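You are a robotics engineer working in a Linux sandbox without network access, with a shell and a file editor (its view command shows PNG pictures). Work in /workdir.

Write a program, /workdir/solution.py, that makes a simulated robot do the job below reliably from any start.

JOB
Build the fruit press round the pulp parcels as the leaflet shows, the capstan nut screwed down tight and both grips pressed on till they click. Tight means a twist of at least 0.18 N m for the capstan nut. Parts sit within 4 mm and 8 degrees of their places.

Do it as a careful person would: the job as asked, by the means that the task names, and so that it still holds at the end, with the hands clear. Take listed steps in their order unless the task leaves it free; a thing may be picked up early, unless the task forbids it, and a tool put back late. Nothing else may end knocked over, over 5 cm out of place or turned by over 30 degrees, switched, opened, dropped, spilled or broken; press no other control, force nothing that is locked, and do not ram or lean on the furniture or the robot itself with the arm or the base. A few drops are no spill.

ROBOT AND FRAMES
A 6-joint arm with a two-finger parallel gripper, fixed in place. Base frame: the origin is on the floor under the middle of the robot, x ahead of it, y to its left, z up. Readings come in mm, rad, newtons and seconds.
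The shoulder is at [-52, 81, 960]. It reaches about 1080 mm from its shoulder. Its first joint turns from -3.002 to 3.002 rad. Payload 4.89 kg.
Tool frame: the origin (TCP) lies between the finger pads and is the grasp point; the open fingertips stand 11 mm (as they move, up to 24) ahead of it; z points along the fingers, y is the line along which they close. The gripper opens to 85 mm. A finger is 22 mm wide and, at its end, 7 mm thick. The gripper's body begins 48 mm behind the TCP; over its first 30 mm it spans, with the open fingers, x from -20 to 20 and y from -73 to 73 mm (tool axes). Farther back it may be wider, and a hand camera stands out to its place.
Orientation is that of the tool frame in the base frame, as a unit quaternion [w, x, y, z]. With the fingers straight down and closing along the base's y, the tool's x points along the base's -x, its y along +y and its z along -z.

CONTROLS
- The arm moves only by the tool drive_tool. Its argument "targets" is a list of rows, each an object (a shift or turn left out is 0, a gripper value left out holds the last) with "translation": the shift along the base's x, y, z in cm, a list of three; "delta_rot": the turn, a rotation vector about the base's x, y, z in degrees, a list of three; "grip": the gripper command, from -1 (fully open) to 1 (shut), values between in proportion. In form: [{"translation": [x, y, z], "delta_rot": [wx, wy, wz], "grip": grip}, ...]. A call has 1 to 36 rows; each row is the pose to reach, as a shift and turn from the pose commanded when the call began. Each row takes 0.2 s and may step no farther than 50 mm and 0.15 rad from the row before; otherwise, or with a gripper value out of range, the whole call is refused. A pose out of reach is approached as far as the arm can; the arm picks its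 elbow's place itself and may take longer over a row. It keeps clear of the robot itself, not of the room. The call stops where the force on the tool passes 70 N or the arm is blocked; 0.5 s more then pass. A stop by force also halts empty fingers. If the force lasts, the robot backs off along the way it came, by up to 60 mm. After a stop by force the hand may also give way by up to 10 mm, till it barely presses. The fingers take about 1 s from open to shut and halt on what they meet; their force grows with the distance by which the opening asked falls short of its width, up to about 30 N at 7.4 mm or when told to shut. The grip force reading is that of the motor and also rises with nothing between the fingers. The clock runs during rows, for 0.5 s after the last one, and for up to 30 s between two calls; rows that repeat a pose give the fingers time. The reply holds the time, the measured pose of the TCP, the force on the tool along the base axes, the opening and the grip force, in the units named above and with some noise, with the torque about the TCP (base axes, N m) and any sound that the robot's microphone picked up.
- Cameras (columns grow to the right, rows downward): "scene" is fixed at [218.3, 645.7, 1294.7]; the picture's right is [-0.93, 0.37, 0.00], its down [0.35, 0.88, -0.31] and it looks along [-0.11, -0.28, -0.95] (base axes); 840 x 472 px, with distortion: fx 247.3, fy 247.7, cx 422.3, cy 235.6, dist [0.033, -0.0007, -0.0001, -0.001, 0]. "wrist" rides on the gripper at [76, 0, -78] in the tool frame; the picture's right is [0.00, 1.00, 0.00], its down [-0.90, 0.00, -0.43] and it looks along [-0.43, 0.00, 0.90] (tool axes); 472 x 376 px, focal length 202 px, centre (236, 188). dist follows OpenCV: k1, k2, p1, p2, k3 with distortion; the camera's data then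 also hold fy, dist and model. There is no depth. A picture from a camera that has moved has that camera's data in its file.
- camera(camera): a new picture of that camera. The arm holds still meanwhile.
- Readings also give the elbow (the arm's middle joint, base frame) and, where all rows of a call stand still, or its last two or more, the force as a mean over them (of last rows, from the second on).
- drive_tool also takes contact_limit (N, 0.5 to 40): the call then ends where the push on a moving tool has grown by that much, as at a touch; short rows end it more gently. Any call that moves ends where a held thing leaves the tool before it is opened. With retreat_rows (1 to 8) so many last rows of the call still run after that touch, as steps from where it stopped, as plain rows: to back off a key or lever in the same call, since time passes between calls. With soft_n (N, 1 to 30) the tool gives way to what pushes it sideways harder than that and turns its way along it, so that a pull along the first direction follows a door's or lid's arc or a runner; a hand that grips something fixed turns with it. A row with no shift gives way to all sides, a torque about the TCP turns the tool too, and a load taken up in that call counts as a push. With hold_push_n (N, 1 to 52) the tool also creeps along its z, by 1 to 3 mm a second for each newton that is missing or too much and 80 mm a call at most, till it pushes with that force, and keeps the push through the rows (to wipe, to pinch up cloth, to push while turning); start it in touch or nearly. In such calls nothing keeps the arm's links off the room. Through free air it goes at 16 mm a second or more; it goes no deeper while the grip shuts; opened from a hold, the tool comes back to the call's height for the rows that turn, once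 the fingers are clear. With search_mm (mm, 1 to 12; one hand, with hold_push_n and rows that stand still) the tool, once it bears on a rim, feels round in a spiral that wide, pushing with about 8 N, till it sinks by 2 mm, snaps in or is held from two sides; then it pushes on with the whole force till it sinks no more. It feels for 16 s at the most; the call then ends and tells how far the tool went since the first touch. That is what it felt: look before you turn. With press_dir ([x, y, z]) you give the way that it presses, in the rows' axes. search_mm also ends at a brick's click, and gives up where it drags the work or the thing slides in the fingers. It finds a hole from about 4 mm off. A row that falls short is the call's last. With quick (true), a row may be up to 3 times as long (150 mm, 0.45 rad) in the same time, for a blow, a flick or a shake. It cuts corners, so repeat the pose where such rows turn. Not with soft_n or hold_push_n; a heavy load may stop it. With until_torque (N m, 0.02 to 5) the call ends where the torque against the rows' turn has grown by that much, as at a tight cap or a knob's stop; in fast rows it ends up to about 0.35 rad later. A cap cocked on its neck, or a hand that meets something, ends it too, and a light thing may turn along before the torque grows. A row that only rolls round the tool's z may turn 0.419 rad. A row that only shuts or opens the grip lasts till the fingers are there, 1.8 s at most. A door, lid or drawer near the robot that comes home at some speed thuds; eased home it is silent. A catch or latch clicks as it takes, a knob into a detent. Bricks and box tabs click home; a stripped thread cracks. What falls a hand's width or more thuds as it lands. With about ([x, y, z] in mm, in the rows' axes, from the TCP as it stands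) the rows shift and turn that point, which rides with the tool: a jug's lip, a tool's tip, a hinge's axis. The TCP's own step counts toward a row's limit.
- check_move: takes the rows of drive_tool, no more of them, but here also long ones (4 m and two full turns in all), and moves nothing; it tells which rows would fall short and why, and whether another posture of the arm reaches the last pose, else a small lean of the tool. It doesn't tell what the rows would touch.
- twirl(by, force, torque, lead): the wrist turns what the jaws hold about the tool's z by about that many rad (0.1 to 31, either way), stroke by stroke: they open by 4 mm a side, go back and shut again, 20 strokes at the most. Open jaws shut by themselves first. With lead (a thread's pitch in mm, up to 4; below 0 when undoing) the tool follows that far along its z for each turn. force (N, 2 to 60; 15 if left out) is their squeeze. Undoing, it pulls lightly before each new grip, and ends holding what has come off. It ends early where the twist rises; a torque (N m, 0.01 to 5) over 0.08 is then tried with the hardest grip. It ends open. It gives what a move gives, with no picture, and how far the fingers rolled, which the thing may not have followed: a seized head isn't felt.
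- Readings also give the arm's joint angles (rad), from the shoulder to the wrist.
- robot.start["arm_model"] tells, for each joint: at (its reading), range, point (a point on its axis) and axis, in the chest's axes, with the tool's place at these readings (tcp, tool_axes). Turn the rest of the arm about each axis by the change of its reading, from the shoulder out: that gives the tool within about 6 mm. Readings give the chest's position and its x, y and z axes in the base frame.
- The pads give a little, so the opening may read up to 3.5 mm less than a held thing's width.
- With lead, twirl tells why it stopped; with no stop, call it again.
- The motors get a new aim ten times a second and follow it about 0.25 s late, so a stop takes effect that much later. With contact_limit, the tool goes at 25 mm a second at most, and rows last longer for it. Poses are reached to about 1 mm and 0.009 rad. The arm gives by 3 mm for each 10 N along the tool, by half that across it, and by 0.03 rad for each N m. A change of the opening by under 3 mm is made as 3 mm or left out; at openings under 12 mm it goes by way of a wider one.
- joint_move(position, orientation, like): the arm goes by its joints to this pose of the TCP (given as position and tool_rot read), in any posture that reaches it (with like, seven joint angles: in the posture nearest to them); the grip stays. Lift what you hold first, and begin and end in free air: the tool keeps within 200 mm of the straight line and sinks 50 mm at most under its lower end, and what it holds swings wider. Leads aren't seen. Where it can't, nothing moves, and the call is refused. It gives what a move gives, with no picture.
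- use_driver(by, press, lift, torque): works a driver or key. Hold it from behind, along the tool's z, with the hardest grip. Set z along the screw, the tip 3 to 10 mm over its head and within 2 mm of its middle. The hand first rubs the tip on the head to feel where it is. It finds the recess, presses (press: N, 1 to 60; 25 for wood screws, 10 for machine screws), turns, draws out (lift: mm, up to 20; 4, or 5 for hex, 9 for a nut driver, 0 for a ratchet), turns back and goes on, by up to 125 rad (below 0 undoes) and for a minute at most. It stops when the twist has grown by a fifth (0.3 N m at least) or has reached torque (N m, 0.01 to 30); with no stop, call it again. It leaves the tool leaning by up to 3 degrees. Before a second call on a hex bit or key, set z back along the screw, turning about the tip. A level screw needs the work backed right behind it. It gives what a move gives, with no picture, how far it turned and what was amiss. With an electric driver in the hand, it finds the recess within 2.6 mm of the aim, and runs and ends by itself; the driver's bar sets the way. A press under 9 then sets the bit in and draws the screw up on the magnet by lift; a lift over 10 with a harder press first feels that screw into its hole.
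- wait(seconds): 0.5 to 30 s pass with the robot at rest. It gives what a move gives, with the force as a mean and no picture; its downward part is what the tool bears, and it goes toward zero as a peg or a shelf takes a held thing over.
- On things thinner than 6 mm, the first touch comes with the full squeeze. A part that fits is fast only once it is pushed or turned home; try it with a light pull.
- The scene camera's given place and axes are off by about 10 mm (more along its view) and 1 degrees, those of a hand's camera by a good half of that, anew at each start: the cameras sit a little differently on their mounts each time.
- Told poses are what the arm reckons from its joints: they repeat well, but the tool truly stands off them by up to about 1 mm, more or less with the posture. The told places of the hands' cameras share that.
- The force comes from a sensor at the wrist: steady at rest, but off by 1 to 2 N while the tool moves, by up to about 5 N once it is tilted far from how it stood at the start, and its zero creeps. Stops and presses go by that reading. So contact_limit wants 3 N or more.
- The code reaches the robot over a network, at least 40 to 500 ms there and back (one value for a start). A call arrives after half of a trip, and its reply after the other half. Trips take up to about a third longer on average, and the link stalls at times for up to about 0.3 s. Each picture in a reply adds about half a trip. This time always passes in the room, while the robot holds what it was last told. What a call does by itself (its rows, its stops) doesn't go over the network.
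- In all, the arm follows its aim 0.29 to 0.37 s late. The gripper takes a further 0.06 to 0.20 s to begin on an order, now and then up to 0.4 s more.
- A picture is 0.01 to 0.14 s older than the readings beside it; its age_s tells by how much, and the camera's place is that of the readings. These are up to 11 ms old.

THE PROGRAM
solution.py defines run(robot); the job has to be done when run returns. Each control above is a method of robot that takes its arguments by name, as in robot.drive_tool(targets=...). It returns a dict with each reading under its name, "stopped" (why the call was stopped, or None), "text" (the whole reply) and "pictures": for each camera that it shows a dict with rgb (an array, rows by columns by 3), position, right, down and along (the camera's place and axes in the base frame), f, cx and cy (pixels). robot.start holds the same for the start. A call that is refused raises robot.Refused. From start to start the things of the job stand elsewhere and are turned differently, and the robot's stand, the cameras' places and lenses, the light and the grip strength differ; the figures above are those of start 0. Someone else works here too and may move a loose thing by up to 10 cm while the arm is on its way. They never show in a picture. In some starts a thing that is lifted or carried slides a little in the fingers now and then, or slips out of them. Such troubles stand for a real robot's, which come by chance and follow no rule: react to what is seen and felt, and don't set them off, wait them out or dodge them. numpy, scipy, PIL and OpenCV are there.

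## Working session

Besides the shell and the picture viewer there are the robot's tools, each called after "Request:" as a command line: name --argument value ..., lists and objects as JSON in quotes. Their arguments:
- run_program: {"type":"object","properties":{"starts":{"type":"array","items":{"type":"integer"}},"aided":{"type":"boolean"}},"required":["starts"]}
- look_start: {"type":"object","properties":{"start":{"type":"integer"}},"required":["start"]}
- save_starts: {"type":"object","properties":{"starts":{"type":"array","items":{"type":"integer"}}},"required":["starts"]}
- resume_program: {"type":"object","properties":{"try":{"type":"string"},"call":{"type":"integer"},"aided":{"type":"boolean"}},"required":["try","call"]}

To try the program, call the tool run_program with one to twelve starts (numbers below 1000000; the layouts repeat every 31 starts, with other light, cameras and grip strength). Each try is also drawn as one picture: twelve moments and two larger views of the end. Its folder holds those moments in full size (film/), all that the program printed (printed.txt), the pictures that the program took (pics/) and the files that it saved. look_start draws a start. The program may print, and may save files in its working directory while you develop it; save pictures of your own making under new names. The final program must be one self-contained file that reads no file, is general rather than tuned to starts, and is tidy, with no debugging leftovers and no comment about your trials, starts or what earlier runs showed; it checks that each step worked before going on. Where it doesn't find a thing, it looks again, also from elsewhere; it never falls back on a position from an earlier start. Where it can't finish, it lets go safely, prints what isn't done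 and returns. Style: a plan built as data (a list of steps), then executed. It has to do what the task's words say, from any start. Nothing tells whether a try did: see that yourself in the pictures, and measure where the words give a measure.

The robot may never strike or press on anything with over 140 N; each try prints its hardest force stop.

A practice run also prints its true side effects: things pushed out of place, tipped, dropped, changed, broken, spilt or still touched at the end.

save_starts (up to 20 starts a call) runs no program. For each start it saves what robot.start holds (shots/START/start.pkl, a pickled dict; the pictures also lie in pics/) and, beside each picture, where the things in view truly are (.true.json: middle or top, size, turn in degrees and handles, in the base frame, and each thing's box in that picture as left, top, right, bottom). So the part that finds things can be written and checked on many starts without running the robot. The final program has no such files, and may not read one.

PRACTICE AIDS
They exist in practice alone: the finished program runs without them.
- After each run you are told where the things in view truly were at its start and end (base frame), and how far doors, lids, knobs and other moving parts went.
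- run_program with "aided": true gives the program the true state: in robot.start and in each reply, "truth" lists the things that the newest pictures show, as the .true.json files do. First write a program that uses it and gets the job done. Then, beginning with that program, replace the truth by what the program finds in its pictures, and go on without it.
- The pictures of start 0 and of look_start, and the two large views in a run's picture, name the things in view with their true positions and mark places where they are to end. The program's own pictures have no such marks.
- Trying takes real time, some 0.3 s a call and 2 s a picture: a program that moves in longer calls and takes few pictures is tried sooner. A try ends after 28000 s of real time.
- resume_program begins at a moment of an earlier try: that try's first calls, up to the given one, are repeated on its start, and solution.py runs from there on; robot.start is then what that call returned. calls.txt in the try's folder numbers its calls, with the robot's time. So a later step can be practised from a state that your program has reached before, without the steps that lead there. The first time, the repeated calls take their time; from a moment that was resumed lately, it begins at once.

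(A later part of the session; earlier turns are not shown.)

Request:
run_program --starts '[14,10]'

```text
start 14: the program ran to its end; ended at 4123 s after 2069 calls; force stops 0; side effects: none; picture: runs/028_start14/film.png
truly, at the start (base frame, mm): fruit press pan middle [791.0, 193.0, 846.0], turned -85.0 degrees; drain disc middle [842.0, 404.0, 758.0], turned 91.0 degrees; pulp parcel middle [696.0, 383.0, 769.0], turned 174.0 degrees; basket half middle [684.0, 596.0, 782.0], turned 82.0 degrees; locking staple middle [782.0, -139.0, 769.0], turned -115.0 degrees; pressing board middle [614.0, 101.0, 757.0], turned -92.0 degrees; pressing block middle [834.0, -48.0, 752.0], turned 166.0 degrees; pulp parcel middle [950.0, 580.0, 769.0], turned 69.0 degrees; basket half middle [838.0, 580.0, 782.0], turned -104.0 degrees; locking staple middle [765.0, -175.0, 769.0], turned -115.0 degrees; pressing board middle [1014.0, -119.0, 757.0], turned -173.0 degrees; pressing block middle [985.0, -43.0, 752.0], turned -82.0 degrees; pressure plate middle [671.0, -360.0, 749.0], turned -41.0 degrees; capstan nut middle [723.0, 10.0, 754.0], turned -33.0 degrees; wooden grip middle [684.0, -184.0, 752.0], turned -97.0 degrees; wooden grip middle [769.0, -280.0, 752.0], turned 159.0 degrees
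truly, at the end (base frame, mm): fruit press pan middle [791.0, 193.0, 846.0], turned -85.0 degrees; basket half middle [770.0, 191.0, 837.0], turned 95.0 degrees; pressing board middle [679.0, 349.0, 757.0], turned -140.0 degrees; pressing block middle [834.0, -48.0, 752.0], turned 166.0 degrees; pulp parcel middle [770.0, 191.0, 828.0], turned 95.0 degrees; basket half middle [843.0, 197.0, 837.0], turned -85.0 degrees; locking staple middle [799.0, 276.0, 872.0], turned 94.0 degrees; pressing board middle [836.0, 197.0, 874.0], turned -85.0 degrees; capstan nut middle [723.0, 10.0, 754.0], turned -33.0 degrees; leaflet middle [1120.0, 273.0, 873.0], turned -76.0 degrees
Stopped: the board could not be brought to the press; the board did not come up with the hand
Not done: second pressing board; first pressing block; second pressing block; pressure plate; capstan nut screwed down tight; first grip pressed on; second grip pressed on; check that the nut is still tight

start 10: the program ran to its end; ended at 929 s after 364 calls; force stops 0; side effects: none; picture: runs/028_start10/film.png
truly, at the start (base frame, mm): fruit press pan middle [689.0, 243.0, 846.0], turned 179.0 degrees; drain disc middle [669.0, 450.0, 758.0], turned -88.0 degrees; pulp parcel middle [866.0, 257.0, 769.0], turned 118.0 degrees; basket half middle [605.0, 642.0, 782.0], turned -94.0 degrees; locking staple middle [617.0, -165.0, 769.0], turned -100.0 degrees; pressing board middle [583.0, 9.0, 757.0], turned 128.0 degrees; pressing block middle [864.0, 163.0, 752.0], turned -93.0 degrees; pulp parcel middle [842.0, 505.0, 769.0], turned -23.0 degrees; basket half middle [808.0, 669.0, 782.0], turned 80.0 degrees; locking staple middle [611.0, -204.0, 769.0], turned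 -100.0 degrees; pressing board middle [687.0, 53.0, 757.0], turned -87.0 degrees; pressing block middle [821.0, 58.0, 752.0], turned -19.0 degrees; pressure plate middle [811.0, -90.0, 749.0], turned 110.0 degrees; capstan nut middle [725.0, -115.0, 754.0], turned -90.0 degrees; wooden grip middle [703.0, -256.0, 752.0], turned 125.0 degrees; wooden grip middle [577.0, -98.0, 752.0], turned 82.0 degrees
truly, at the end (base frame, mm): fruit press pan middle [689.0, 243.0, 846.0], turned 179.0 degrees; basket half middle [687.0, 192.0, 837.0], turned 179.0 degrees; locking staple middle [770.0, 227.0, 872.0], turned -2.0 degrees; pressing board middle [688.0, 198.0, 874.0], turned 179.0 degrees; pressing block middle [711.0, 227.0, 899.0], turned 179.0 degrees; basket half middle [689.0, 264.0, 837.0], turned -1.0 degrees; locking staple middle [605.0, 230.0, 872.0], turned -1.0 degrees; pressing board middle [689.0, 257.0, 874.0], turned -1.0 degrees; pressing block middle [664.0, 229.0, 899.0], turned -1.0 degrees; pressure plate middle [690.0, 228.0, 920.0], turned 140.0 degrees; capstan nut middle [689.0, 228.0, 943.0], turned -38.0 degrees; wooden grip middle [732.0, 194.0, 961.0], turned -150.0 degrees; wooden grip middle [646.0, 262.0, 961.0], turned -159.0 degrees
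The press is built.
```

```bash
cd /workdir; grep -n '=====\|!!!\|move \|left the tool\|seek\|fallen\|sits_right' runs/028_start14/log.txt | cut -c1-220 | head -120
```

```text
1:[0 0s] ===== 0 find the pan and the parts real 0 cpu 0
4:[37 85s] ===== 1 drain disc over the spindle real 77 cpu 14
5:[37 85s] move disc lean 0 cost 3.7 tilt 46 cam low w 25 back [0. 0. 0.] -> press tilt 46 lean 0 at [841. 405. 759.] r 880 cpu 1.1
12:[45 102s]   drive_tool {} z [834.0, 355.2, 877.6] F [2.0, 2.7, -1.6] T [-0.25, 0.12, -0.16] op 0.0 20.3 stopped in row 6: the held thing left the tool; the commanded pose is now the measured one
13:[45 102s] !!!!! Setback the arm was stopped: stopped in row 6: the held thing left the tool; the commanded pose is now the measured one
16:[47 105s] ===== 1 drain disc over the spindle real 95 cpu 16
19:[54 119s] fallen disc score 0.65 lean 15 bottom 0.0 at [839. 370. 772.] up [-0.3  0.1  1. ] cpu 3
20:[60 140s] fallen disc score 1.00 lean 0 bottom 0.0 at [839. 377. 757.] up [-0. -0.  1.] cpu 1
21:[60 140s] seek disc -> None
22:[60 140s] move disc lean 0 cost 5.4 tilt 46 cam low w 25 back [0. 0. 0.] -> press tilt 46 lean 0 at [839. 377. 757.] r 866 cpu 1.0
24:[62 147s] !!!!! Setback the disc was not where it had been
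27:[64 151s] ===== 1 drain disc over the spindle real 136 cpu 22
29:[70 165s] fallen disc score 0.44 lean 21 bottom 7.2 at [872. 448. 785.] up [0.2 0.3 0.9] cpu 3
30:[76 180s] fallen disc score 1.08 lean 0 bottom 0.0 at [880. 456. 757.] up [-0. -0.  1.] cpu 2
31:[76 180s] seek disc -> None
32:[76 180s] move disc lean 0 cost 7.9 tilt 46 cam low w 25 back [0. 0. 0.] -> press tilt 46 lean 0 at [880. 456. 757.] r 938 cpu 0.8
48:[93 222s] sits_right -> True
50:[94 224s] ===== 2 first pulp parcel real 207 cpu 29
51:[94 224s] move parcel lean 0 cost 5.0 tilt 14 cam low w 41 back [0. 0. 0.] -> press tilt 14 lean 0 at [695. 383. 768.] r 742 cpu 0.8
67:[111 261s] sits_right -> True
69:[112 263s] ===== 3 second pulp parcel real 247 cpu 30
70:[112 263s] move half lean 0 cost 16.6 tilt 38 cam low w 10 back [0. 0. 0.] -> [678. 349. 739.] tilt 38 lean 0 at [838. 581. 783.] r 970 cpu 3.2
82:[125 292s] move parcel lean 0 cost 18.9 tilt 39 cam low w 42 back [0. 0. 0.] -> [781. 440. 741.] tilt 41 lean 5 at [950. 582. 769.] r 1064 cpu 2.3
91:[135 313s] !!!!! Setback the parcel has slipped
99:[142 332s] ===== 3 second pulp parcel real 327 cpu 37
101:[149 340s] fallen parcel score 0.77 lean 43 bottom 0.0 at [958. 580. 774.] up [ 0.3 -0.6  0.7] cpu 10
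102:[155 360s] fallen parcel score 1.01 lean 0 bottom 0.0 at [950. 581. 768.] up [ 0. -0.  1.] cpu 5
103:[155 360s] seek parcel -> None
104:[155 360s] move parcel lean 0 cost 19.8 tilt 39 cam low w 42 back [0. 0. 0.] -> [781. 440. 741.] tilt 41 lean 5 at [950. 581. 768.] r 1063 cpu 2.1
113:[164 386s] !!!!! Setback the parcel has slipped
121:[171 406s] ===== 3 second pulp parcel real 409 cpu 56
123:[178 414s] fallen parcel score 0.76 lean 47 bottom 0.0 at [957. 581. 776.] up [ 0.4 -0.6  0.7] cpu 10
124:[184 433s] fallen parcel score 0.97 lean 0 bottom 0.0 at [949. 581. 768.] up [ 0. -0.  1.] cpu 3
125:[184 433s] seek parcel -> None
126:[184 433s] move parcel lean 0 cost 18.7 tilt 39 cam high w 44 back [0. 0. 0.] -> [782. 444. 741.] tilt 40 lean 5 at [949. 581. 768.] r 1062 cpu 2.1
133:[192 456s]   drive_tool {} z [900.2, 519.2, 862.6] F [0.2, 2.0, -1.0] T [-0.16, 0.0, -0.05] op 10.4 0.8 stopped in row 5: the held thing left the tool; the commanded pose is now the measured one
134:[192 456s] !!!!! Setback the arm was stopped: stopped in row 5: the held thing left the tool; the commanded pose is now the measured one
137:[194 459s] ===== 3 second pulp parcel real 452 cpu 71
139:[201 470s] fallen parcel score 0.88 lean 44 bottom 0.0 at [958. 543. 777.] up [-0.4 -0.6  0.7] cpu 9
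140:[207 489s] fallen parcel score 1.07 lean 0 bottom 0.0 at [947. 542. 768.] up [ 0. -0.  1.] cpu 3
141:[207 489s] seek parcel -> None
142:[207 489s] move parcel lean 0 cost 17.8 tilt 34 cam low w 45 back [0. 0. 0.] -> [782. 441. 741.] tilt 36 lean 5 at [947. 542. 768.] r 1039 cpu 2.0
156:[228 536s] fallen parcel score 1.10 lean 0 bottom 0.0 at [782. 440. 768.] up [-0.  0.  1.] cpu 3
157:[228 536s] seek parcel -> None
158:[228 536s] move parcel lean 0 cost 4.8 tilt 14 cam low w 41 back [0. 0. 0.] -> press tilt 14 lean 0 at [782. 440. 768.] r 846 cpu 3.1
174:[245 576s] sits_right -> True
176:[246 578s] ===== 4 first basket half real 538 cpu 90
177:[246 578s] move half lean 0 cost 3.5 tilt 38 cam low w 10 back [0. 0. 0.] -> press tilt 38 lean 0 at [683. 596. 783.] r 862 cpu 0.4
194:[264 621s] sits_right -> True
196:[265 623s] ===== 5 second basket half real 573 cpu 93
197:[265 623s] move half lean 0 cost 3.7 tilt 38 cam low w 10 back [0. 0. 0.] -> press tilt 38 lean 0 at [675. 349. 782.] r 708 cpu 0.2
213:[282 662s] sits_right -> True
215:[283 664s] ===== 6 first locking staple real 608 cpu 94
216:[283 664s] move staple lean 0 cost 2.6 tilt 14 cam low w 35 back [0. 0. 0.] -> press tilt 14 lean 0 at [ 781. -138.  769.] r 735 cpu 0.2
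232:[299 697s] sits_right -> True
234:[300 699s] ===== 7 second locking staple real 634 cpu 95
235:[300 699s] move staple lean 0 cost 2.7 tilt 14 cam low w 35 back [0. 0. 0.] -> press tilt 14 lean 0 at [ 765. -175.  769.] r 726 cpu 0.1
251:[316 736s] sits_right -> True
253:[317 738s] ===== 8 first pressing board real 661 cpu 97
254:[317 738s] move board lean 0 cost 8.3 tilt 38 cam low w 16 back [0. 0. 0.] -> press tilt 38 lean 0 at [1014. -118.  759.] r 961 cpu 1.5
271:[334 776s] sits_right -> True
273:[335 778s] ===== 9 second pressing board real 690 cpu 99
274:[335 778s] move board lean 0 cost 10.6 tilt 2 cam high w 56 back [0. 0. 0.] -> [679. 349. 741.] tilt 0 lean 2 at [613. 102. 758.] r 562 cpu 3.6
288:[355 825s] fallen board score 1.18 lean 0 bottom 0.0 at [679. 349. 757.] up [-0.  0.  1.] cpu 3
289:[355 825s] seek board -> None
290:[355 825s] move board lean 0 cost 9.7 tilt 6 cam low w 56 back [0. 0. 0.] -> [679. 348. 739.] tilt 6 lean 0 at [679. 349. 757.] r 711 cpu 6.2
302:[368 856s] move board lean 0 cost 9.7 tilt 5 cam low w 56 back [0. 0. 0.] -> [679. 348. 739.] tilt 5 lean 0 at [678. 349. 757.] r 710 cpu 2.2
315:[382 881s] move board lean 0 cost 9.7 tilt 5 cam low w 56 back [0. 0. 0.] -> [679. 348. 739.] tilt 5 lean 0 at [678. 349. 757.] r 710 cpu 2.1
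328:[396 906s] move board lean 0 cost 9.7 tilt 5 cam low w 56 back [0. 0. 0.] -> [679. 348. 739.] tilt 5 lean 0 at [678. 349. 757.] r 710 cpu 2.1
341:[410 930s] move board lean 0 cost 9.7 tilt 5 cam low w 56 back [0. 0. 0.] -> [679. 348. 739.] tilt 5 lean 0 at [678. 349. 757.] r 710 cpu 2.3
354:[424 956s] !!!!! Setback the board could not be brought to the press
357:[426 959s] ===== 9 second pressing board real 846 cpu 119
359:[433 973s] fallen board score 1.16 lean 0 bottom 0.0 at [679. 349. 757.] up [0. 0. 1.] cpu 3
360:[433 973s] seek board -> None
361:[433 973s] move board lean 0 cost 9.7 tilt 5 cam low w 56 back [0. 0. 0.] -> [679. 348. 739.] tilt 5 lean 0 at [679. 349. 757.] r 710 cpu 2.2
373:[446 1002s] move board lean 0 cost 9.7 tilt 5 cam low w 56 back [0. 0. 0.] -> [679. 348. 739.] tilt 5 lean 0 at [678. 349. 757.] r 710 cpu 2.2
386:[460 1027s] move board lean 0 cost 9.7 tilt 5 cam low w 56 back [0. 0. 0.] -> [679. 348. 739.] tilt 5 lean 0 at [678. 349. 757.] r 710 cpu 2.2
399:[474 1053s] move board lean 0 cost 9.7 tilt 5 cam low w 56 back [0. 0. 0.] -> [679. 348. 739.] tilt 5 lean 0 at [678. 349. 757.] r 710 cpu 2.3
412:[488 1078s] move board lean 0 cost 9.7 tilt 5 cam low w 56 back [0. 0. 0.] -> [679. 348. 739.] tilt 5 lean 0 at [678. 349. 757.] r 710 cpu 2.1
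425:[502 1103s] move board lean 0 cost 9.7 tilt 5 cam low w 56 back [0. 0. 0.] -> [679. 348. 739.] tilt 5 lean 0 at [678. 349. 757.] r 710 cpu 2.2
438:[516 1128s] !!!!! Setback the board could not be brought to the press
441:[518 1132s] ===== 9 second pressing board real 1019 cpu 138
443:[525 1145s] fallen board score 1.17 lean 0 bottom 0.0 at [679. 349. 757.] up [0. 0. 1.] cpu 3
444:[525 1145s] seek board -> None
445:[525 1145s] move board lean 0 cost 10.0 tilt 35 cam low w 56 back [0. 0. 0.] -> [679. 348. 739.] tilt 35 lean 0 at [679. 349. 757.] r 710 cpu 2.2
457:[538 1175s] move board lean 0 cost 10.0 tilt 35 cam low w 56 back [0. 0. 0.] -> [679. 348. 739.] tilt 35 lean 0 at [678. 349. 757.] r 710 cpu 2.1
470:[552 1200s] move board lean 0 cost 10.0 tilt 35 cam low w 56 back [0. 0. 0.] -> [679. 348. 739.] tilt 35 lean 0 at [678. 349. 757.] r 710 cpu 2.1
483:[566 1226s] move board lean 0 cost 10.0 tilt 35 cam low w 56 back [0. 0. 0.] -> [679. 348. 739.] tilt 35 lean 0 at [678. 349. 757.] r 710 cpu 2.2
489:[573 1240s]   drive_tool {'contact_limit': 18.0} z [685.8, 351.4, 788.3] F [0.8, 1.9, -1.4] T [-0.19, 0.05, -0.14] op 30.1 1.2 stopped in row 5: the held thing left the tool; the commanded pose is now the measured on
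490:[573 1240s] !!!!! Setback the board did not come up with the hand
497:[579 1256s] ===== 9 second pressing board real 1139 cpu 151
499:[586 1270s] fallen board score 1.19 lean 0 bottom 0.0 at [678. 349. 757.] up [0. 0. 1.] cpu 3
500:[586 1270s] seek board -> None
501:[586 1270s] move board lean 0 cost 10.1 tilt 36 cam low w 56 back [0. 0. 0.] -> [679. 348. 739.] tilt 36 lean 0 at [678. 349. 757.] r 710 cpu 2.1
513:[599 1300s] move board lean 0 cost 10.1 tilt 35 cam low w 56 back [0. 0. 0.] -> [679. 348. 739.] tilt 35 lean 0 at [678. 349. 757.] r 710 cpu 2.2
526:[613 1325s] move board lean 0 cost 10.1 tilt 35 cam low w 56 back [0. 0. 0.] -> [679. 348. 739.] tilt 35 lean 0 at [678. 349. 757.] r 710 cpu 2.3
539:[627 1350s] move board lean 0 cost 10.1 tilt 35 cam low w 56 back [0. 0. 0.] -> [679. 348. 739.] tilt 35 lean 0 at [678. 349. 757.] r 710 cpu 2.2
552:[641 1376s] move board lean 0 cost 10.1 tilt 35 cam low w 56 back [0. 0. 0.] -> [679. 348. 739.] tilt 35 lean 0 at [678. 349. 757.] r 710 cpu 2.1
565:[655 1401s] move board lean 0 cost 10.1 tilt 35 cam low w 56 back [0. 0. 0.] -> [679. 348. 739.] tilt 35 lean 0 at [678. 349. 757.] r 710 cpu 2.1
578:[669 1426s] !!!!! Setback the board could not be brought to the press
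581:[671 1430s] ===== 9 second pressing board real 1298 cpu 169
583:[678 1444s] fallen board score 1.16 lean 0 bottom 0.0 at [678. 349. 757.] up [0. 0. 1.] cpu 3
584:[678 1444s] seek board -> None
585:[678 1444s] move board lean 0 cost 10.7 tilt 5 cam low w 56 back [0. 0. 0.] -> [679. 348. 739.] tilt 5 lean 0 at [678. 349. 757.] r 710 cpu 2.1
597:[691 1473s] move board lean 0 cost 10.7 tilt 5 cam low w 56 back [0. 0. 0.] -> [679. 348. 739.] tilt 5 lean 0 at [678. 349. 757.] r 710 cpu 2.2
610:[705 1498s] move board lean 0 cost 10.7 tilt 5 cam low w 56 back [0. 0. 0.] -> [679. 348. 739.] tilt 5 lean 0 at [678. 349. 757.] r 710 cpu 2.1
623:[719 1522s] move board lean 0 cost 10.7 tilt 5 cam low w 56 back [0. 0. 0.] -> [679. 348. 739.] tilt 5 lean 0 at [678. 349. 757.] r 710 cpu 2.0
636:[733 1548s] move board lean 0 cost 10.7 tilt 5 cam low w 56 back [0. 0. 0.] -> [679. 348. 739.] tilt 5 lean 0 at [678. 349. 757.] r 710 cpu 2.2
649:[747 1574s] move board lean 0 cost 10.7 tilt 5 cam low w 56 back [0. 0. 0.] -> [679. 348. 739.] tilt 5 lean 0 at [678. 349. 757.] r 710 cpu 2.1
662:[761 1599s] !!!!! Setback the board could not be brought to the press
665:[763 1602s] ===== 9 second pressing board real 1465 cpu 186
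667:[770 1616s] fallen board score 1.18 lean 0 bottom 0.0 at [679. 349. 757.] up [0. 0. 1.] cpu 3
668:[770 1616s] seek board -> None
669:[770 1616s] move board lean 0 cost 10.7 tilt 5 cam low w 56 back [0. 0. 0.] -> [679. 348. 739.] tilt 5 lean 0 at [679. 349. 757.] r 711 cpu 2.2
674:[776 1636s]   drive_tool {'contact_limit': 18.0} z [669.7, 344.7, 787.2] F [0.3, 0.6, -1.0] T [-0.07, 0.07, -0.04] op 36.8 0.8 stopped in row 5: the held thing left the tool; the commanded pose is now the measured on
675:[776 1636s] !!!!! Setback the board did not come up with the hand
682:[782 1651s] ===== 9 second pressing board real 1512 cpu 192
685:[789 1665s] fallen board score 1.17 lean 0 bottom 0.0 at [675. 347. 757.] up [-0.  0.  1.] cpu 3
686:[789 1665s] seek board -> None
687:[789 1665s] move board lean 0 cost 11.1 tilt 36 cam low w 56 back [0. 0. 0.] -> [679. 348. 739.] tilt 36 lean 0 at [675. 347. 757.] r 706 cpu 2.1
```

```bash
cd /workdir && grep -n '=====\|!!!\|move \|left the tool\|seek\|fallen\|sits_right.*False' runs/028_start10/log.txt | cut -c1-220 | head -80
```

```text
1:[0 0s] ===== 0 find the pan and the parts real 0 cpu 0
4:[37 84s] ===== 1 drain disc over the spindle real 78 cpu 16
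5:[37 84s] move disc lean 0 cost 3.8 tilt 46 cam low w 25 back [0. 0. 0.] -> press tilt 46 lean 0 at [669. 450. 759.] r 757 cpu 1.0
23:[55 125s] ===== 2 first pulp parcel real 121 cpu 18
24:[55 125s] move parcel lean 0 cost 5.0 tilt 14 cam low w 41 back [0. 0. 0.] -> press tilt 14 lean 0 at [865. 258. 769.] r 846 cpu 0.8
42:[73 161s] ===== 3 second pulp parcel real 158 cpu 19
43:[73 161s] move parcel lean 0 cost 10.3 tilt 14 cam low w 41 back [0. 0. 0.] -> [709. 493. 740.] tilt 14 lean 0 at [841. 506. 769.] r 931 cpu 1.8
55:[86 188s] move parcel lean 0 cost 4.8 tilt 28 cam low w 41 back [0. 0. 0.] -> press tilt 28 lean 0 at [709. 493. 769.] r 815 cpu 0.5
63:[95 204s]   drive_tool {} z [673.5, 336.8, 899.6] F [0.7, -1.0, -1.1] T [0.05, 0.02, 0.06] op 9.2 0.7 stopped in row 11: the held thing left the tool; the commanded pose is now the measured one
64:[95 204s] !!!!! Setback the arm was stopped: stopped in row 11: the held thing left the tool; the commanded pose is now the measured one
67:[97 206s] ===== 3 second pulp parcel real 202 cpu 22
70:[104 222s] fallen parcel score 1.12 lean 0 bottom 0.0 at [708. 393. 769.] up [0. 0. 1.] cpu 3
71:[104 222s] seek parcel -> None
72:[104 222s] move parcel lean 0 cost 5.9 tilt 14 cam high w 41 back [0. 0. 0.] -> press tilt 14 lean 0 at [708. 393. 769.] r 758 cpu 0.4
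91:[123 263s] ===== 4 first basket half real 260 cpu 27
92:[123 263s] move half lean 0 cost 2.9 tilt 38 cam low w 10 back [0. 0. 0.] -> press tilt 38 lean 0 at [605. 642. 783.] r 842 cpu 0.2
110:[141 303s] ===== 5 second basket half real 302 cpu 28
111:[141 303s] move half lean 0 cost 3.0 tilt 38 cam low w 10 back [0. 0. 0.] -> press tilt 38 lean 0 at [807. 670. 784.] r 1003 cpu 0.0
129:[159 343s] ===== 6 first locking staple real 346 cpu 30
130:[159 343s] move staple lean 0 cost 2.1 tilt 14 cam low w 35 back [0. 0. 0.] -> press tilt 14 lean 0 at [ 610. -204.  770.] r 587 cpu 0.1
148:[176 378s] ===== 7 second locking staple real 379 cpu 31
149:[176 378s] move staple lean 0 cost 2.3 tilt 14 cam low w 35 back [0. 0. 0.] -> press tilt 14 lean 0 at [ 617. -165.  770.] r 581 cpu 0.0
167:[193 413s] ===== 8 first pressing board real 410 cpu 32
168:[193 413s] move board lean 0 cost 8.6 tilt 46 cam low w 16 back [0. 0. 0.] -> press tilt 46 lean 0 at [582.   9. 759.] r 522 cpu 1.4
187:[211 450s] ===== 9 second pressing board real 439 cpu 35
188:[211 450s] move board lean 0 cost 10.8 tilt 38 cam high w 16 back [0. 0. 0.] -> press tilt 38 lean 0 at [687.  53. 758.] r 629 cpu 0.5
207:[229 486s] ===== 10 first pressing block real 471 cpu 37
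208:[229 486s] move block lean 0 cost 5.8 tilt 14 cam low w 24 back [0. 0. 0.] -> press tilt 14 lean 0 at [820.  58. 753.] r 762 cpu 1.1
226:[246 520s] ===== 11 second pressing block real 497 cpu 39
227:[246 520s] move block lean 0 cost 9.2 tilt 14 cam high w 24 back [0. 0. 0.] -> press tilt 14 lean 0 at [863. 164. 753.] r 819 cpu 0.2
245:[263 556s] ===== 12 pressure plate real 523 cpu 41
246:[263 556s] move plate lean 0 cost 0.5 tilt 0 cam low w 32 back [0. 0. 0.] -> press tilt 0 lean 0 at [810. -90. 750.] r 756 cpu 0.1
264:[280 589s] ===== 13 capstan nut screwed down tight real 550 cpu 43
265:[280 589s] move nut lean 0 cost 0.2 tilt 0 cam low w 29 back [0. 0. 0.] -> press tilt 0 lean 0 at [ 724. -115.  755.] r 674 cpu 0.0
290:[304 797s] ===== 14 first grip pressed on real 886 cpu 47
291:[304 797s] move grip lean 0 cost 2.1 tilt 0 cam low w 23 back [0. 0. 0.] -> press tilt 86 lean 86 at [ 703. -255.  752.] r 691 cpu 0.2
318:[331 863s] ===== 15 second grip pressed on real 1006 cpu 49
319:[331 863s] move grip lean 0 cost 1.9 tilt 0 cam low w 23 back [0. 0. 0.] -> press tilt 86 lean 86 at [577. -97. 752.] r 526 cpu 0.1
341:[354 910s] ===== 16 check that the nut is still tight real 1063 cpu 50
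```

```bash
cd /workdir && sed -n 82,99p runs/028_start14/log.txt | cut -c1-250; sed -n 104,114p runs/028_start14/log.txt | cut -c1-250;  sed -n 126,156p runs/028_start14/log.txt | cut -c1-250; sed -n 254,274p runs/028_start14/log.txt | cut -c1-250; cat v/env.py v/t11.py v/show.py
```

```text
[125 292s] move parcel lean 0 cost 18.9 tilt 39 cam low w 42 back [0. 0. 0.] -> [781. 440. 741.] tilt 41 lean 5 at [950. 582. 769.] r 1064 cpu 2.3
[126 295s]   drive_tool {} z 875.1 F [0.2, 1.2, -0.8] T [-0.08, 0.02, 0.0] op 18.4 0.1 mean force: [0.22, 1.21, -0.95]
[128 299s] recheck parcel True [-1.1 -0.1 -0.5] [0.  0.  1.2] ag 0.61 at [950. 581. 768.]
[129 301s]   drive_tool {} z 839.2 F [0.7, 1.8, -0.7] T [-0.16, 0.05, -0.02] op 57.3 0.0 
[130 304s]   drive_tool {'contact_limit': 6.0} z 791.7 F [0.5, 1.8, -0.4] T [-0.19, 0.06, -0.05] op 57.3 0.0 
[131 307s]   drive_tool {} z 792.0 F [1.0, 1.8, -0.5] T [-0.14, 0.1, -0.03] op 40.8 27.6 mean force: [0.89, 1.65, -0.24]
[132 309s]   drive_tool {'contact_limit': 18.0} z 816.8 F [0.4, 1.8, -2.8] T [-0.19, 0.05, -0.06] op 40.8 27.1 
[133 309s] held parcel True [ 0.   0.2 -0.1] [-0.4  0.2 -0.7] ag 0.66 n 152 fits 2 op 40.8 Fz -2.8
[135 313s] held parcel False [ 0. -0. -0.] [ 0. -0. -0.] ag 0.32 n 80 fits 31 op 40.8 Fz -2.5
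[135 313s] !!!!! Setback the parcel has slipped
[136 315s]   wait {'seconds': 0.5} z 817.3 F [1.4, 1.6, -2.5] T [-0.2, 0.17, -0.14] op 40.8 27.5 mean force: [1.42, 1.6, -2.42]
[138 325s]   drive_tool {'contact_limit': 6.0} z 792.0 F [1.2, 0.9, 1.4] T [-0.16, 0.19, 0.03] op 40.8 27.1 
[139 326s]   drive_tool {} z 790.0 F [1.4, 1.6, -0.4] T [-0.15, 0.15, 0.03] op 49.9 0.1 mean force: [1.16, 1.29, 0.18]
[140 329s]   drive_tool {'contact_limit': 6.0} z 825.9 F [0.8, 1.9, -0.9] T [-0.14, 0.06, -0.04] op 49.9 0.1 the forearm leant on something, up to 12 N
[141 330s]   drive_tool {} z 850.9 F [0.9, 1.6, -1.3] T [-0.07, 0.05, -0.02] op 49.9 0.0 the forearm leant on something, up to 15 N
[141 330s] put_back -> None
[142 332s] recover -> None
[142 332s] ===== 3 second pulp parcel real 327 cpu 37
[155 360s] move parcel lean 0 cost 19.8 tilt 39 cam low w 42 back [0. 0. 0.] -> [781. 440. 741.] tilt 41 lean 5 at [950. 581. 768.] r 1063 cpu 2.1
[157 372s] recheck parcel True [ 0.1  0.3 -0.5] [ 0.  -0.   0.5] ag 0.67 at [949. 581. 768.]
[158 374s]   drive_tool {} z 838.8 F [0.5, 1.5, -0.5] T [-0.15, 0.05, -0.02] op 57.3 0.1 
[159 377s]   drive_tool {'contact_limit': 6.0} z 791.2 F [0.7, 1.9, -0.6] T [-0.17, 0.07, -0.02] op 57.3 0.0 
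[160 380s]   drive_tool {} z 791.4 F [1.1, 0.1, 1.6] T [-0.07, 0.05, -0.04] op 40.8 27.4 mean force: [0.91, 0.33, 0.73]|the forearm leant on something, up to 14 N
[161 382s]   drive_tool {'contact_limit': 18.0} z 815.0 F [0.5, 1.7, -3.2] T [-0.14, 0.03, -0.04] op 40.8 27.8 the forearm leant on something, up to 14 N
[162 382s] held parcel True [-0.4  0.2 -0.6] [-0.1  0.1 -0.4] ag 0.67 n 153 fits 2 op 40.8 Fz -3.2
[163 386s]   drive_tool {} z 816.8 F [1.4, 1.6, -2.5] T [-0.19, 0.18, -0.14] op 40.8 27.5 the forearm leant on something, up to 5 N
[164 386s] held parcel False [ 0. -0.  0.] [ 0. -0. -0.] ag 0.34 n 79 fits 31 op 40.8 Fz -2.5
[164 386s] !!!!! Setback the parcel has slipped
[165 388s]   wait {'seconds': 0.5} z 816.7 F [1.5, 1.7, -2.7] T [-0.21, 0.18, -0.15] op 40.8 27.8 mean force: [1.41, 1.61, -2.73]
[184 433s] move parcel lean 0 cost 18.7 tilt 39 cam high w 44 back [0. 0. 0.] -> [782. 444. 741.] tilt 40 lean 5 at [949. 581. 768.] r 1062 cpu 2.1
[186 444s] recheck parcel True [-0.5  0.1  0.1] [ 0.  -0.   0.1] ag 0.79 at [948. 581. 768.]
[187 446s]   drive_tool {} z 839.2 F [-0.4, 1.7, -0.4] T [-0.16, -0.04, -0.1] op 59.2 0.1 
[188 450s]   drive_tool {'contact_limit': 6.0} z 786.1 F [0.5, 1.6, -0.4] T [-0.16, 0.07, -0.03] op 59.2 0.1 
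[189 452s]   drive_tool {} z 786.4 F [0.8, 1.4, -0.6] T [-0.13, 0.06, -0.04] op 42.4 27.5 mean force: [0.73, 1.45, -0.41]
[190 454s]   drive_tool {'contact_limit': 18.0} z 810.6 F [0.5, 2.0, -3.5] T [-0.14, 0.01, -0.06] op 42.4 27.2 
[191 454s] held parcel True [ 0.2 -0.   0.2] [0.  0.  0.5] ag 0.64 n 101 fits 2 op 42.4 Fz -3.5
[192 456s]   drive_tool {} z [900.2, 519.2, 862.6] F [0.2, 2.0, -1.0] T [-0.16, 0.0, -0.05] op 10.4 0.8 stopped in row 5: the held thing left the tool; the commanded pose is now the measured one
[192 456s] !!!!! Setback the arm was stopped: stopped in row 5: the held thing left the tool; the commanded pose is now the measured one
[193 458s]   wait {'seconds': 0.5} z 862.7 F [0.2, 1.9, -0.5] T [-0.18, 0.01, -0.04] op 0.0 21.1 mean force: [0.25, 1.86, -0.6]
[194 459s] recover -> None
[194 459s] ===== 3 second pulp parcel real 452 cpu 71
[195 460s]   drive_tool {} z 882.7 F [0.0, 1.1, -1.0] T [-0.05, -0.02, -0.04] op 0.0 20.9 
[201 470s] fallen parcel score 0.88 lean 44 bottom 0.0 at [958. 543. 777.] up [-0.4 -0.6  0.7] cpu 9
[207 489s] fallen parcel score 1.07 lean 0 bottom 0.0 at [947. 542. 768.] up [ 0. -0.  1.] cpu 3
[207 489s] seek parcel -> None
[207 489s] move parcel lean 0 cost 17.8 tilt 34 cam low w 45 back [0. 0. 0.] -> [782. 441. 741.] tilt 36 lean 5 at [947. 542. 768.] r 1039 cpu 2.0
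[209 498s] recheck parcel True [ 0.3 -0.1 -0.1] [ 0.  -0.   0.1] ag 0.67 at [947. 542. 768.]
[210 500s]   drive_tool {} z 839.3 F [0.1, 1.5, -0.1] T [-0.19, 0.02, -0.08] op 60.0 0.0 
[211 504s]   drive_tool {'contact_limit': 6.0} z 791.9 F [0.6, 1.8, -0.3] T [-0.2, 0.06, -0.05] op 60.0 0.0 
[212 506s]   drive_tool {} z 792.1 F [0.1, 1.3, -0.2] T [-0.16, 0.05, -0.04] op 44.5 27.4 mean force: [0.47, 1.5, -0.16]
[213 508s]   drive_tool {'contact_limit': 18.0} z 816.3 F [0.1, 1.7, -3.4] T [-0.13, -0.05, -0.08] op 44.5 27.7 
[214 508s] held parcel True [-0.1 -0.2 -0.3] [-0.2  0.2 -0.1] ag 0.68 n 160 fits 2 op 44.5 Fz -3.4
[216 511s] held parcel True [ 0.1 -0.3 -0. ] [ 0.3 -0.   0.3] ag 0.63 n 161 fits 2 op 44.5 Fz -2.7
[217 513s]   drive_tool {} z 806.7 F [1.4, 1.3, -2.4] T [-0.17, 0.17, -0.07] op 44.5 27.1 
[218 516s]   drive_tool {'contact_limit': 6.0} z 793.1 F [1.3, 1.6, -0.9] T [-0.17, 0.11, -0.08] op 44.5 27.2 stopped in row 10: the force on the tool changed by as much as was asked; the commanded pose now lies on the row's line, as far along as the
[219 518s]   drive_tool {} z 793.2 F [1.3, 1.3, -0.9] T [-0.15, 0.1, -0.06] op 52.8 0.1 mean force: [1.38, 1.55, -0.89]
[220 520s]   drive_tool {'contact_limit': 6.0} z 828.9 F [1.3, 2.2, -1.8] T [-0.21, 0.03, -0.14] op 52.8 0.0 
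[221 522s] put_down -> None
[222 523s]   drive_tool {} z 871.2 F [1.0, 1.8, -1.6] T [-0.17, 0.01, -0.12] op 52.8 0.1 
[228 536s] fallen parcel score 1.10 lean 0 bottom 0.0 at [782. 440. 768.] up [-0.  0.  1.] cpu 3
[317 738s] move board lean 0 cost 8.3 tilt 38 cam low w 16 back [0. 0. 0.] -> press tilt 38 lean 0 at [1014. -118.  759.] r 961 cpu 1.5
[319 744s] recheck board True [-0.1  0.3 -1.8] [0.  0.  0.1] ag 0.80 at [1014. -119.  757.]
[320 747s]   drive_tool {} z 814.7 F [1.2, 1.8, -0.6] T [-0.22, 0.12, -0.12] op 30.7 0.1 
[321 750s]   drive_tool {'contact_limit': 6.0} z 779.5 F [1.3, 2.3, -0.8] T [-0.28, 0.11, -0.18] op 30.7 0.0 
[322 751s]   drive_tool {} z 779.4 F [1.0, 2.3, -0.8] T [-0.28, 0.09, -0.14] op 16.0 28.1 mean force: [1.15, 2.31, -0.76]
[323 753s]   drive_tool {'contact_limit': 18.0} z 804.5 F [0.9, 1.5, -2.5] T [-0.17, -0.01, -0.13] op 16.0 27.3 
[324 753s] held board True [-0.3  0.4  0.1] [ 0.6 -0.4 -0.2] ag 0.81 n 261 fits 2 op 16.0 Fz -2.5
[326 760s] held board True [-0.1  0.   0.2] [-0.2  0.5 -0.4] ag 0.81 n 264 fits 2 op 16.0 Fz -0.3
[326 760s] press [ 0.   0.4 -0.  -0. ] ag 0.73 n 1731 own [0.2 0.2 0.2]
[327 762s]   drive_tool {} z 927.6 F [-0.3, 0.8, -0.5] T [-0.11, -0.03, 0.01] op 16.0 27.5 
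[328 763s]   drive_tool {'contact_limit': 6.0} z 924.9 F [0.5, 0.9, -0.7] T [-0.09, 0.07, 0.07] op 16.0 27.4 
[329 767s]   drive_tool {'contact_limit': 6.0} z 896.5 F [0.0, 1.2, 1.0] T [-0.11, 0.01, 0.05] op 16.0 27.4 stopped in row 15: the force on the tool changed by as much as was asked; the commanded pose now lies on the row's line, as far along as the t
[329 767s] lowered board [0.2 0.1 0.5]
[330 769s]   drive_tool {} z 896.5 F [0.2, 0.9, 0.3] T [-0.12, 0.03, 0.04] op 24.3 0.0 mean force: [0.04, 0.89, 0.44]
[332 772s]   drive_tool {} z 984.5 F [-0.4, 1.0, -0.7] T [-0.05, -0.03, 0.01] op 24.3 0.1 
[334 776s] press [-0.2 -0.2 -0.1  0. ] ag 0.69 n 3293 own [0.8 0.6 0.3]
[334 776s] onpress board ag 0.80 n 412 [ -0.3  30.8 117.9] [0.  0.  0.1] moved [-0.   0.1  0.3]
[334 776s] sits_right -> True
[335 778s]   wait {'seconds': 0.5} z 1001.9 F [-0.1, -0.5, -0.6] T [0.07, 0.0, 0.01] op 84.8 0.1 mean force: [0.08, -0.44, -0.52]
[335 778s] ===== 9 second pressing board real 690 cpu 99
[335 778s] move board lean 0 cost 10.6 tilt 2 cam high w 56 back [0. 0. 0.] -> [679. 349. 741.] tilt 0 lean 2 at [613. 102. 758.] r 562 cpu 3.6
import glob,pickle,sys,time,u
for f in sorted(glob.glob('/workdir/src/[a-h]_*.py')): exec(compile(open(f).read(),f,'exec'))
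KIND={'fruit press pan':'pan','drain disc':'disc','pulp parcel':'parcel','basket half':'half','locking staple':'staple','pressing board':'board','pressing block':'block','pressure plate':'plate','capstan nut':'nut','wooden grip':'grip','staple block':'holder'}
def true_pose(t):
    k=KIND.get(t['name']);x,y,z=t['centre'];T=shift(x,y,740)@turn(z=t['yaw']*DEG)
    if k=='pan': T=T@shift(0,15)
    if k=='half': T=T@shift(0,4)
    if k in('block','holder','staple'): T=T@turn(z=np.pi/2)
    if k=='staple': T=raised(T,4)
    if k=='grip': T=T@turn(z=-np.pi/2)@shift(0,21,9.3)@turn(x=85.5*DEG)
    return k,T
def load(f):
    d=pickle.load(open(f,'rb'));return [(t,View(P,T,o)) for t,P,T,o in d['views']],[true_pose(t) for t in d['truth'] if t['name'] in KIND]
def overlay(v,things,c=None,w=472,h=376,s=1):
    c=np.array([236,188]) if c is None else c
    im=u.crop(dict(rgb=v.rgb),c,w,h,s)
    for S,T in things:
        S=SHAPES[S] if isinstance(S,str) else S
        for q in v.project(apply(T,S.points[v.visible(S,T,[(SHAPES[a] if isinstance(a,str) else a,b) for a,b in things if b is not T])])):
            q=(q-[c[0]-w/2,c[1]-h/2])*s+(s-1)/2
            if 0<=q[0]<im.shape[1]-1 and 0<=q[1]<im.shape[0]-1: im[int(round(q[1])),int(round(q[0]))]=(0,255,0)
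    return im
np.set_printoptions(suppress=True,linewidth=170)
import json,os
def rundir(tag): return sorted(glob.glob('/workdir/runs/*'+tag+'*'))[-1]
def loadrun(tag,calls=None,state=1):
    d=rundir(tag);st=pickle.load(open(f'{d}/state/%02d.pkl'%state,'rb')) if os.path.exists(f'{d}/state/%02d.pkl'%state) else None
    meta=pickle.load(open(d+'/views.pkl','rb')) if os.path.exists(d+'/views.pkl') else {};V={}
    fs=sorted(glob.glob(d+'/pics/*_wrist.json'),key=lambda f:int(os.path.basename(f).split('_')[0]))
    for f,n in zip(fs[::-1],sorted(meta)[::-1]):
        if calls is not None and n not in calls: continue
        P=json.load(open(f));P['rgb']=cv2.imread(f[:-4]+'png')[...,::-1];v=View(P,np.eye(4),meta.get(n,{}).get('opening',85))
        if st: v.tool=v.told@inverse(st['mounts'][0]);v.camera=v.told@st['err']
        if n in meta: v.tool=meta[n]['tool'];v.meta=meta[n]
        V[n]=v
    return dict(sorted(V.items())),st

def ov(v,S,T,c=None,w=200,h=160,s=3,others=(),gamma=.7):
    S=SHAPES[S] if isinstance(S,str) else S
    if c is None: q=v.project(apply(T,S.points[v.visible(S,T,others)]));c=(q.min(0)+q.max(0))/2
    im=(255*(u.crop(dict(rgb=v.rgb),c,w,h,s)/255)**gamma).astype('u1')
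    for q in v.project(apply(T,S.points[v.visible(S,T,others)])):
        q=(q-[c[0]-w/2,c[1]-h/2])*s+(s-1)/2;cv2.circle(im,tuple(np.round(q).astype(int)),1,(0,255,0),-1)
    return im
def metas(tag): return pickle.load(open(rundir(tag)+'/views.pkl','rb'))
from env import *
# dry run of the planner on true layouts, incl. route check
class FakeArm: pass
def job_of(s):
    tr=json.load(open(f'../shots/{s}/pics/000_scene.true.json'))['things'];TH=[Thing(*true_pose(t)) for t in tr if t['name'] in KIND]
    for t in TH:
        if t.kind=='grip': t.pose=shift(*apply(t.pose,[0,0,21])[:2],740)@turn(z=heading(t.pose))@LYING['grip']
    pan=TH[0];st=[t for t in TH if t.kind=='staple']
    if not any(t.kind=='holder' for t in TH): H=st[0].pose.copy();H[:3,3]=(st[0].pose+st[1].pose)[:3,3]/2-[0,0,4];TH.append(Thing('holder',H))
    j=Job.__new__(Job);j.failed=[];sc=j.scene=Scene(None);sc.press=[pan];sc.loose=[t for t in TH if t.kind not in('pan','holder')];sc.obstacles=[t for t in TH if t.kind=='holder']
    sc.footprint=faces_of(np.vstack([apply(t.pose,t.shape.corners)[:,:2] for t in TH if t.kind!='pan']+[apply(pan.pose,ring(85,0))[:,:2]]));sc.area=faces_of(np.array([t.middle[:2] for t in TH]+[SHOULDER[:2]]))
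    return j
tl=lambda T:'%+d'%round(np.degrees(np.arccos(-T[2,2]))*(1 if T[2,0]<=1e-6 else -1))
if __name__=='__main__':
  for s in map(int,sys.argv[1:]):
    j=job_of(s);sc=j.scene;o='';t0=time.time()
    for _,act,*a in PLAN[1:-1]:
        kind=a[0] if a else 'nut' if act is Job.screw_down_nut else 'grip'
        if not any(t.kind==kind for t in sc.loose): o+=kind+' ABSENT|';continue
        for k in range(6):
            try: m=j.choose_move(kind)
            except Trouble: o+=f'{kind} FAIL|';m=None;break
            t=m.thing
            if isinstance(m,Push): o+=f'(PUSH r{distance_out(t.middle):.0f} c{m.cost:.0f})';t.pose=m.target;continue
            fin=sc.over_press(m.target[:3,3]);A,B=m.source@m.grasp,m.target@m.grasp
            bulk=Bulk(hand_solids(m.width)+[apply(inverse(m.grasp),t.shape.corners)]);up=SEATS[kind].stations[0][1]+8 if fin else 25
            way=sc.room(t).route(raised(A,25),raised(B,up),bulk,True);lv=[apply(P,bulk.corners)[:,2].min()-740 for P in way]
            t.pose=m.target
            if fin:
                o+=f'{kind[:2]}{tl(A)} c{m.cost:.0f} lo{np.mean(np.array(lv)<50)*100:.0f}%|';sc.add_to_press(t,np.eye(4) if kind=='nut' else inverse(sc.frame(SEATS[kind].carrier))@m.target);break
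            o+=f'(via {t.kind[:2]}{tl(A)} sl{np.degrees(np.arcsin(abs(A[2,1]))):.0f} w{m.width:.0f} c{m.cost:.0f})'
        if m is None: break
    print(s,o,round(time.time()-t0),flush=True)
import sys,glob,cv2,u
d=sorted(glob.glob('/workdir/runs/*'+sys.argv[1]+'*'))[-1]
fs=[f for a in sys.argv[2:] for f in sorted(glob.glob(d+'/dbg/'+a+'*'))]
n=len(fs);sc=1 if n==1 else .8 if n<=2 else .55 if n<=6 else .4
print([f.split('/')[-1] for f in fs])
u.sheet([cv2.resize(cv2.imread(f),None,fx=sc,fy=sc,interpolation=cv2.INTER_AREA) for f in fs],min(n,2 if n<=2 else 3 if n<=6 else 4))
```

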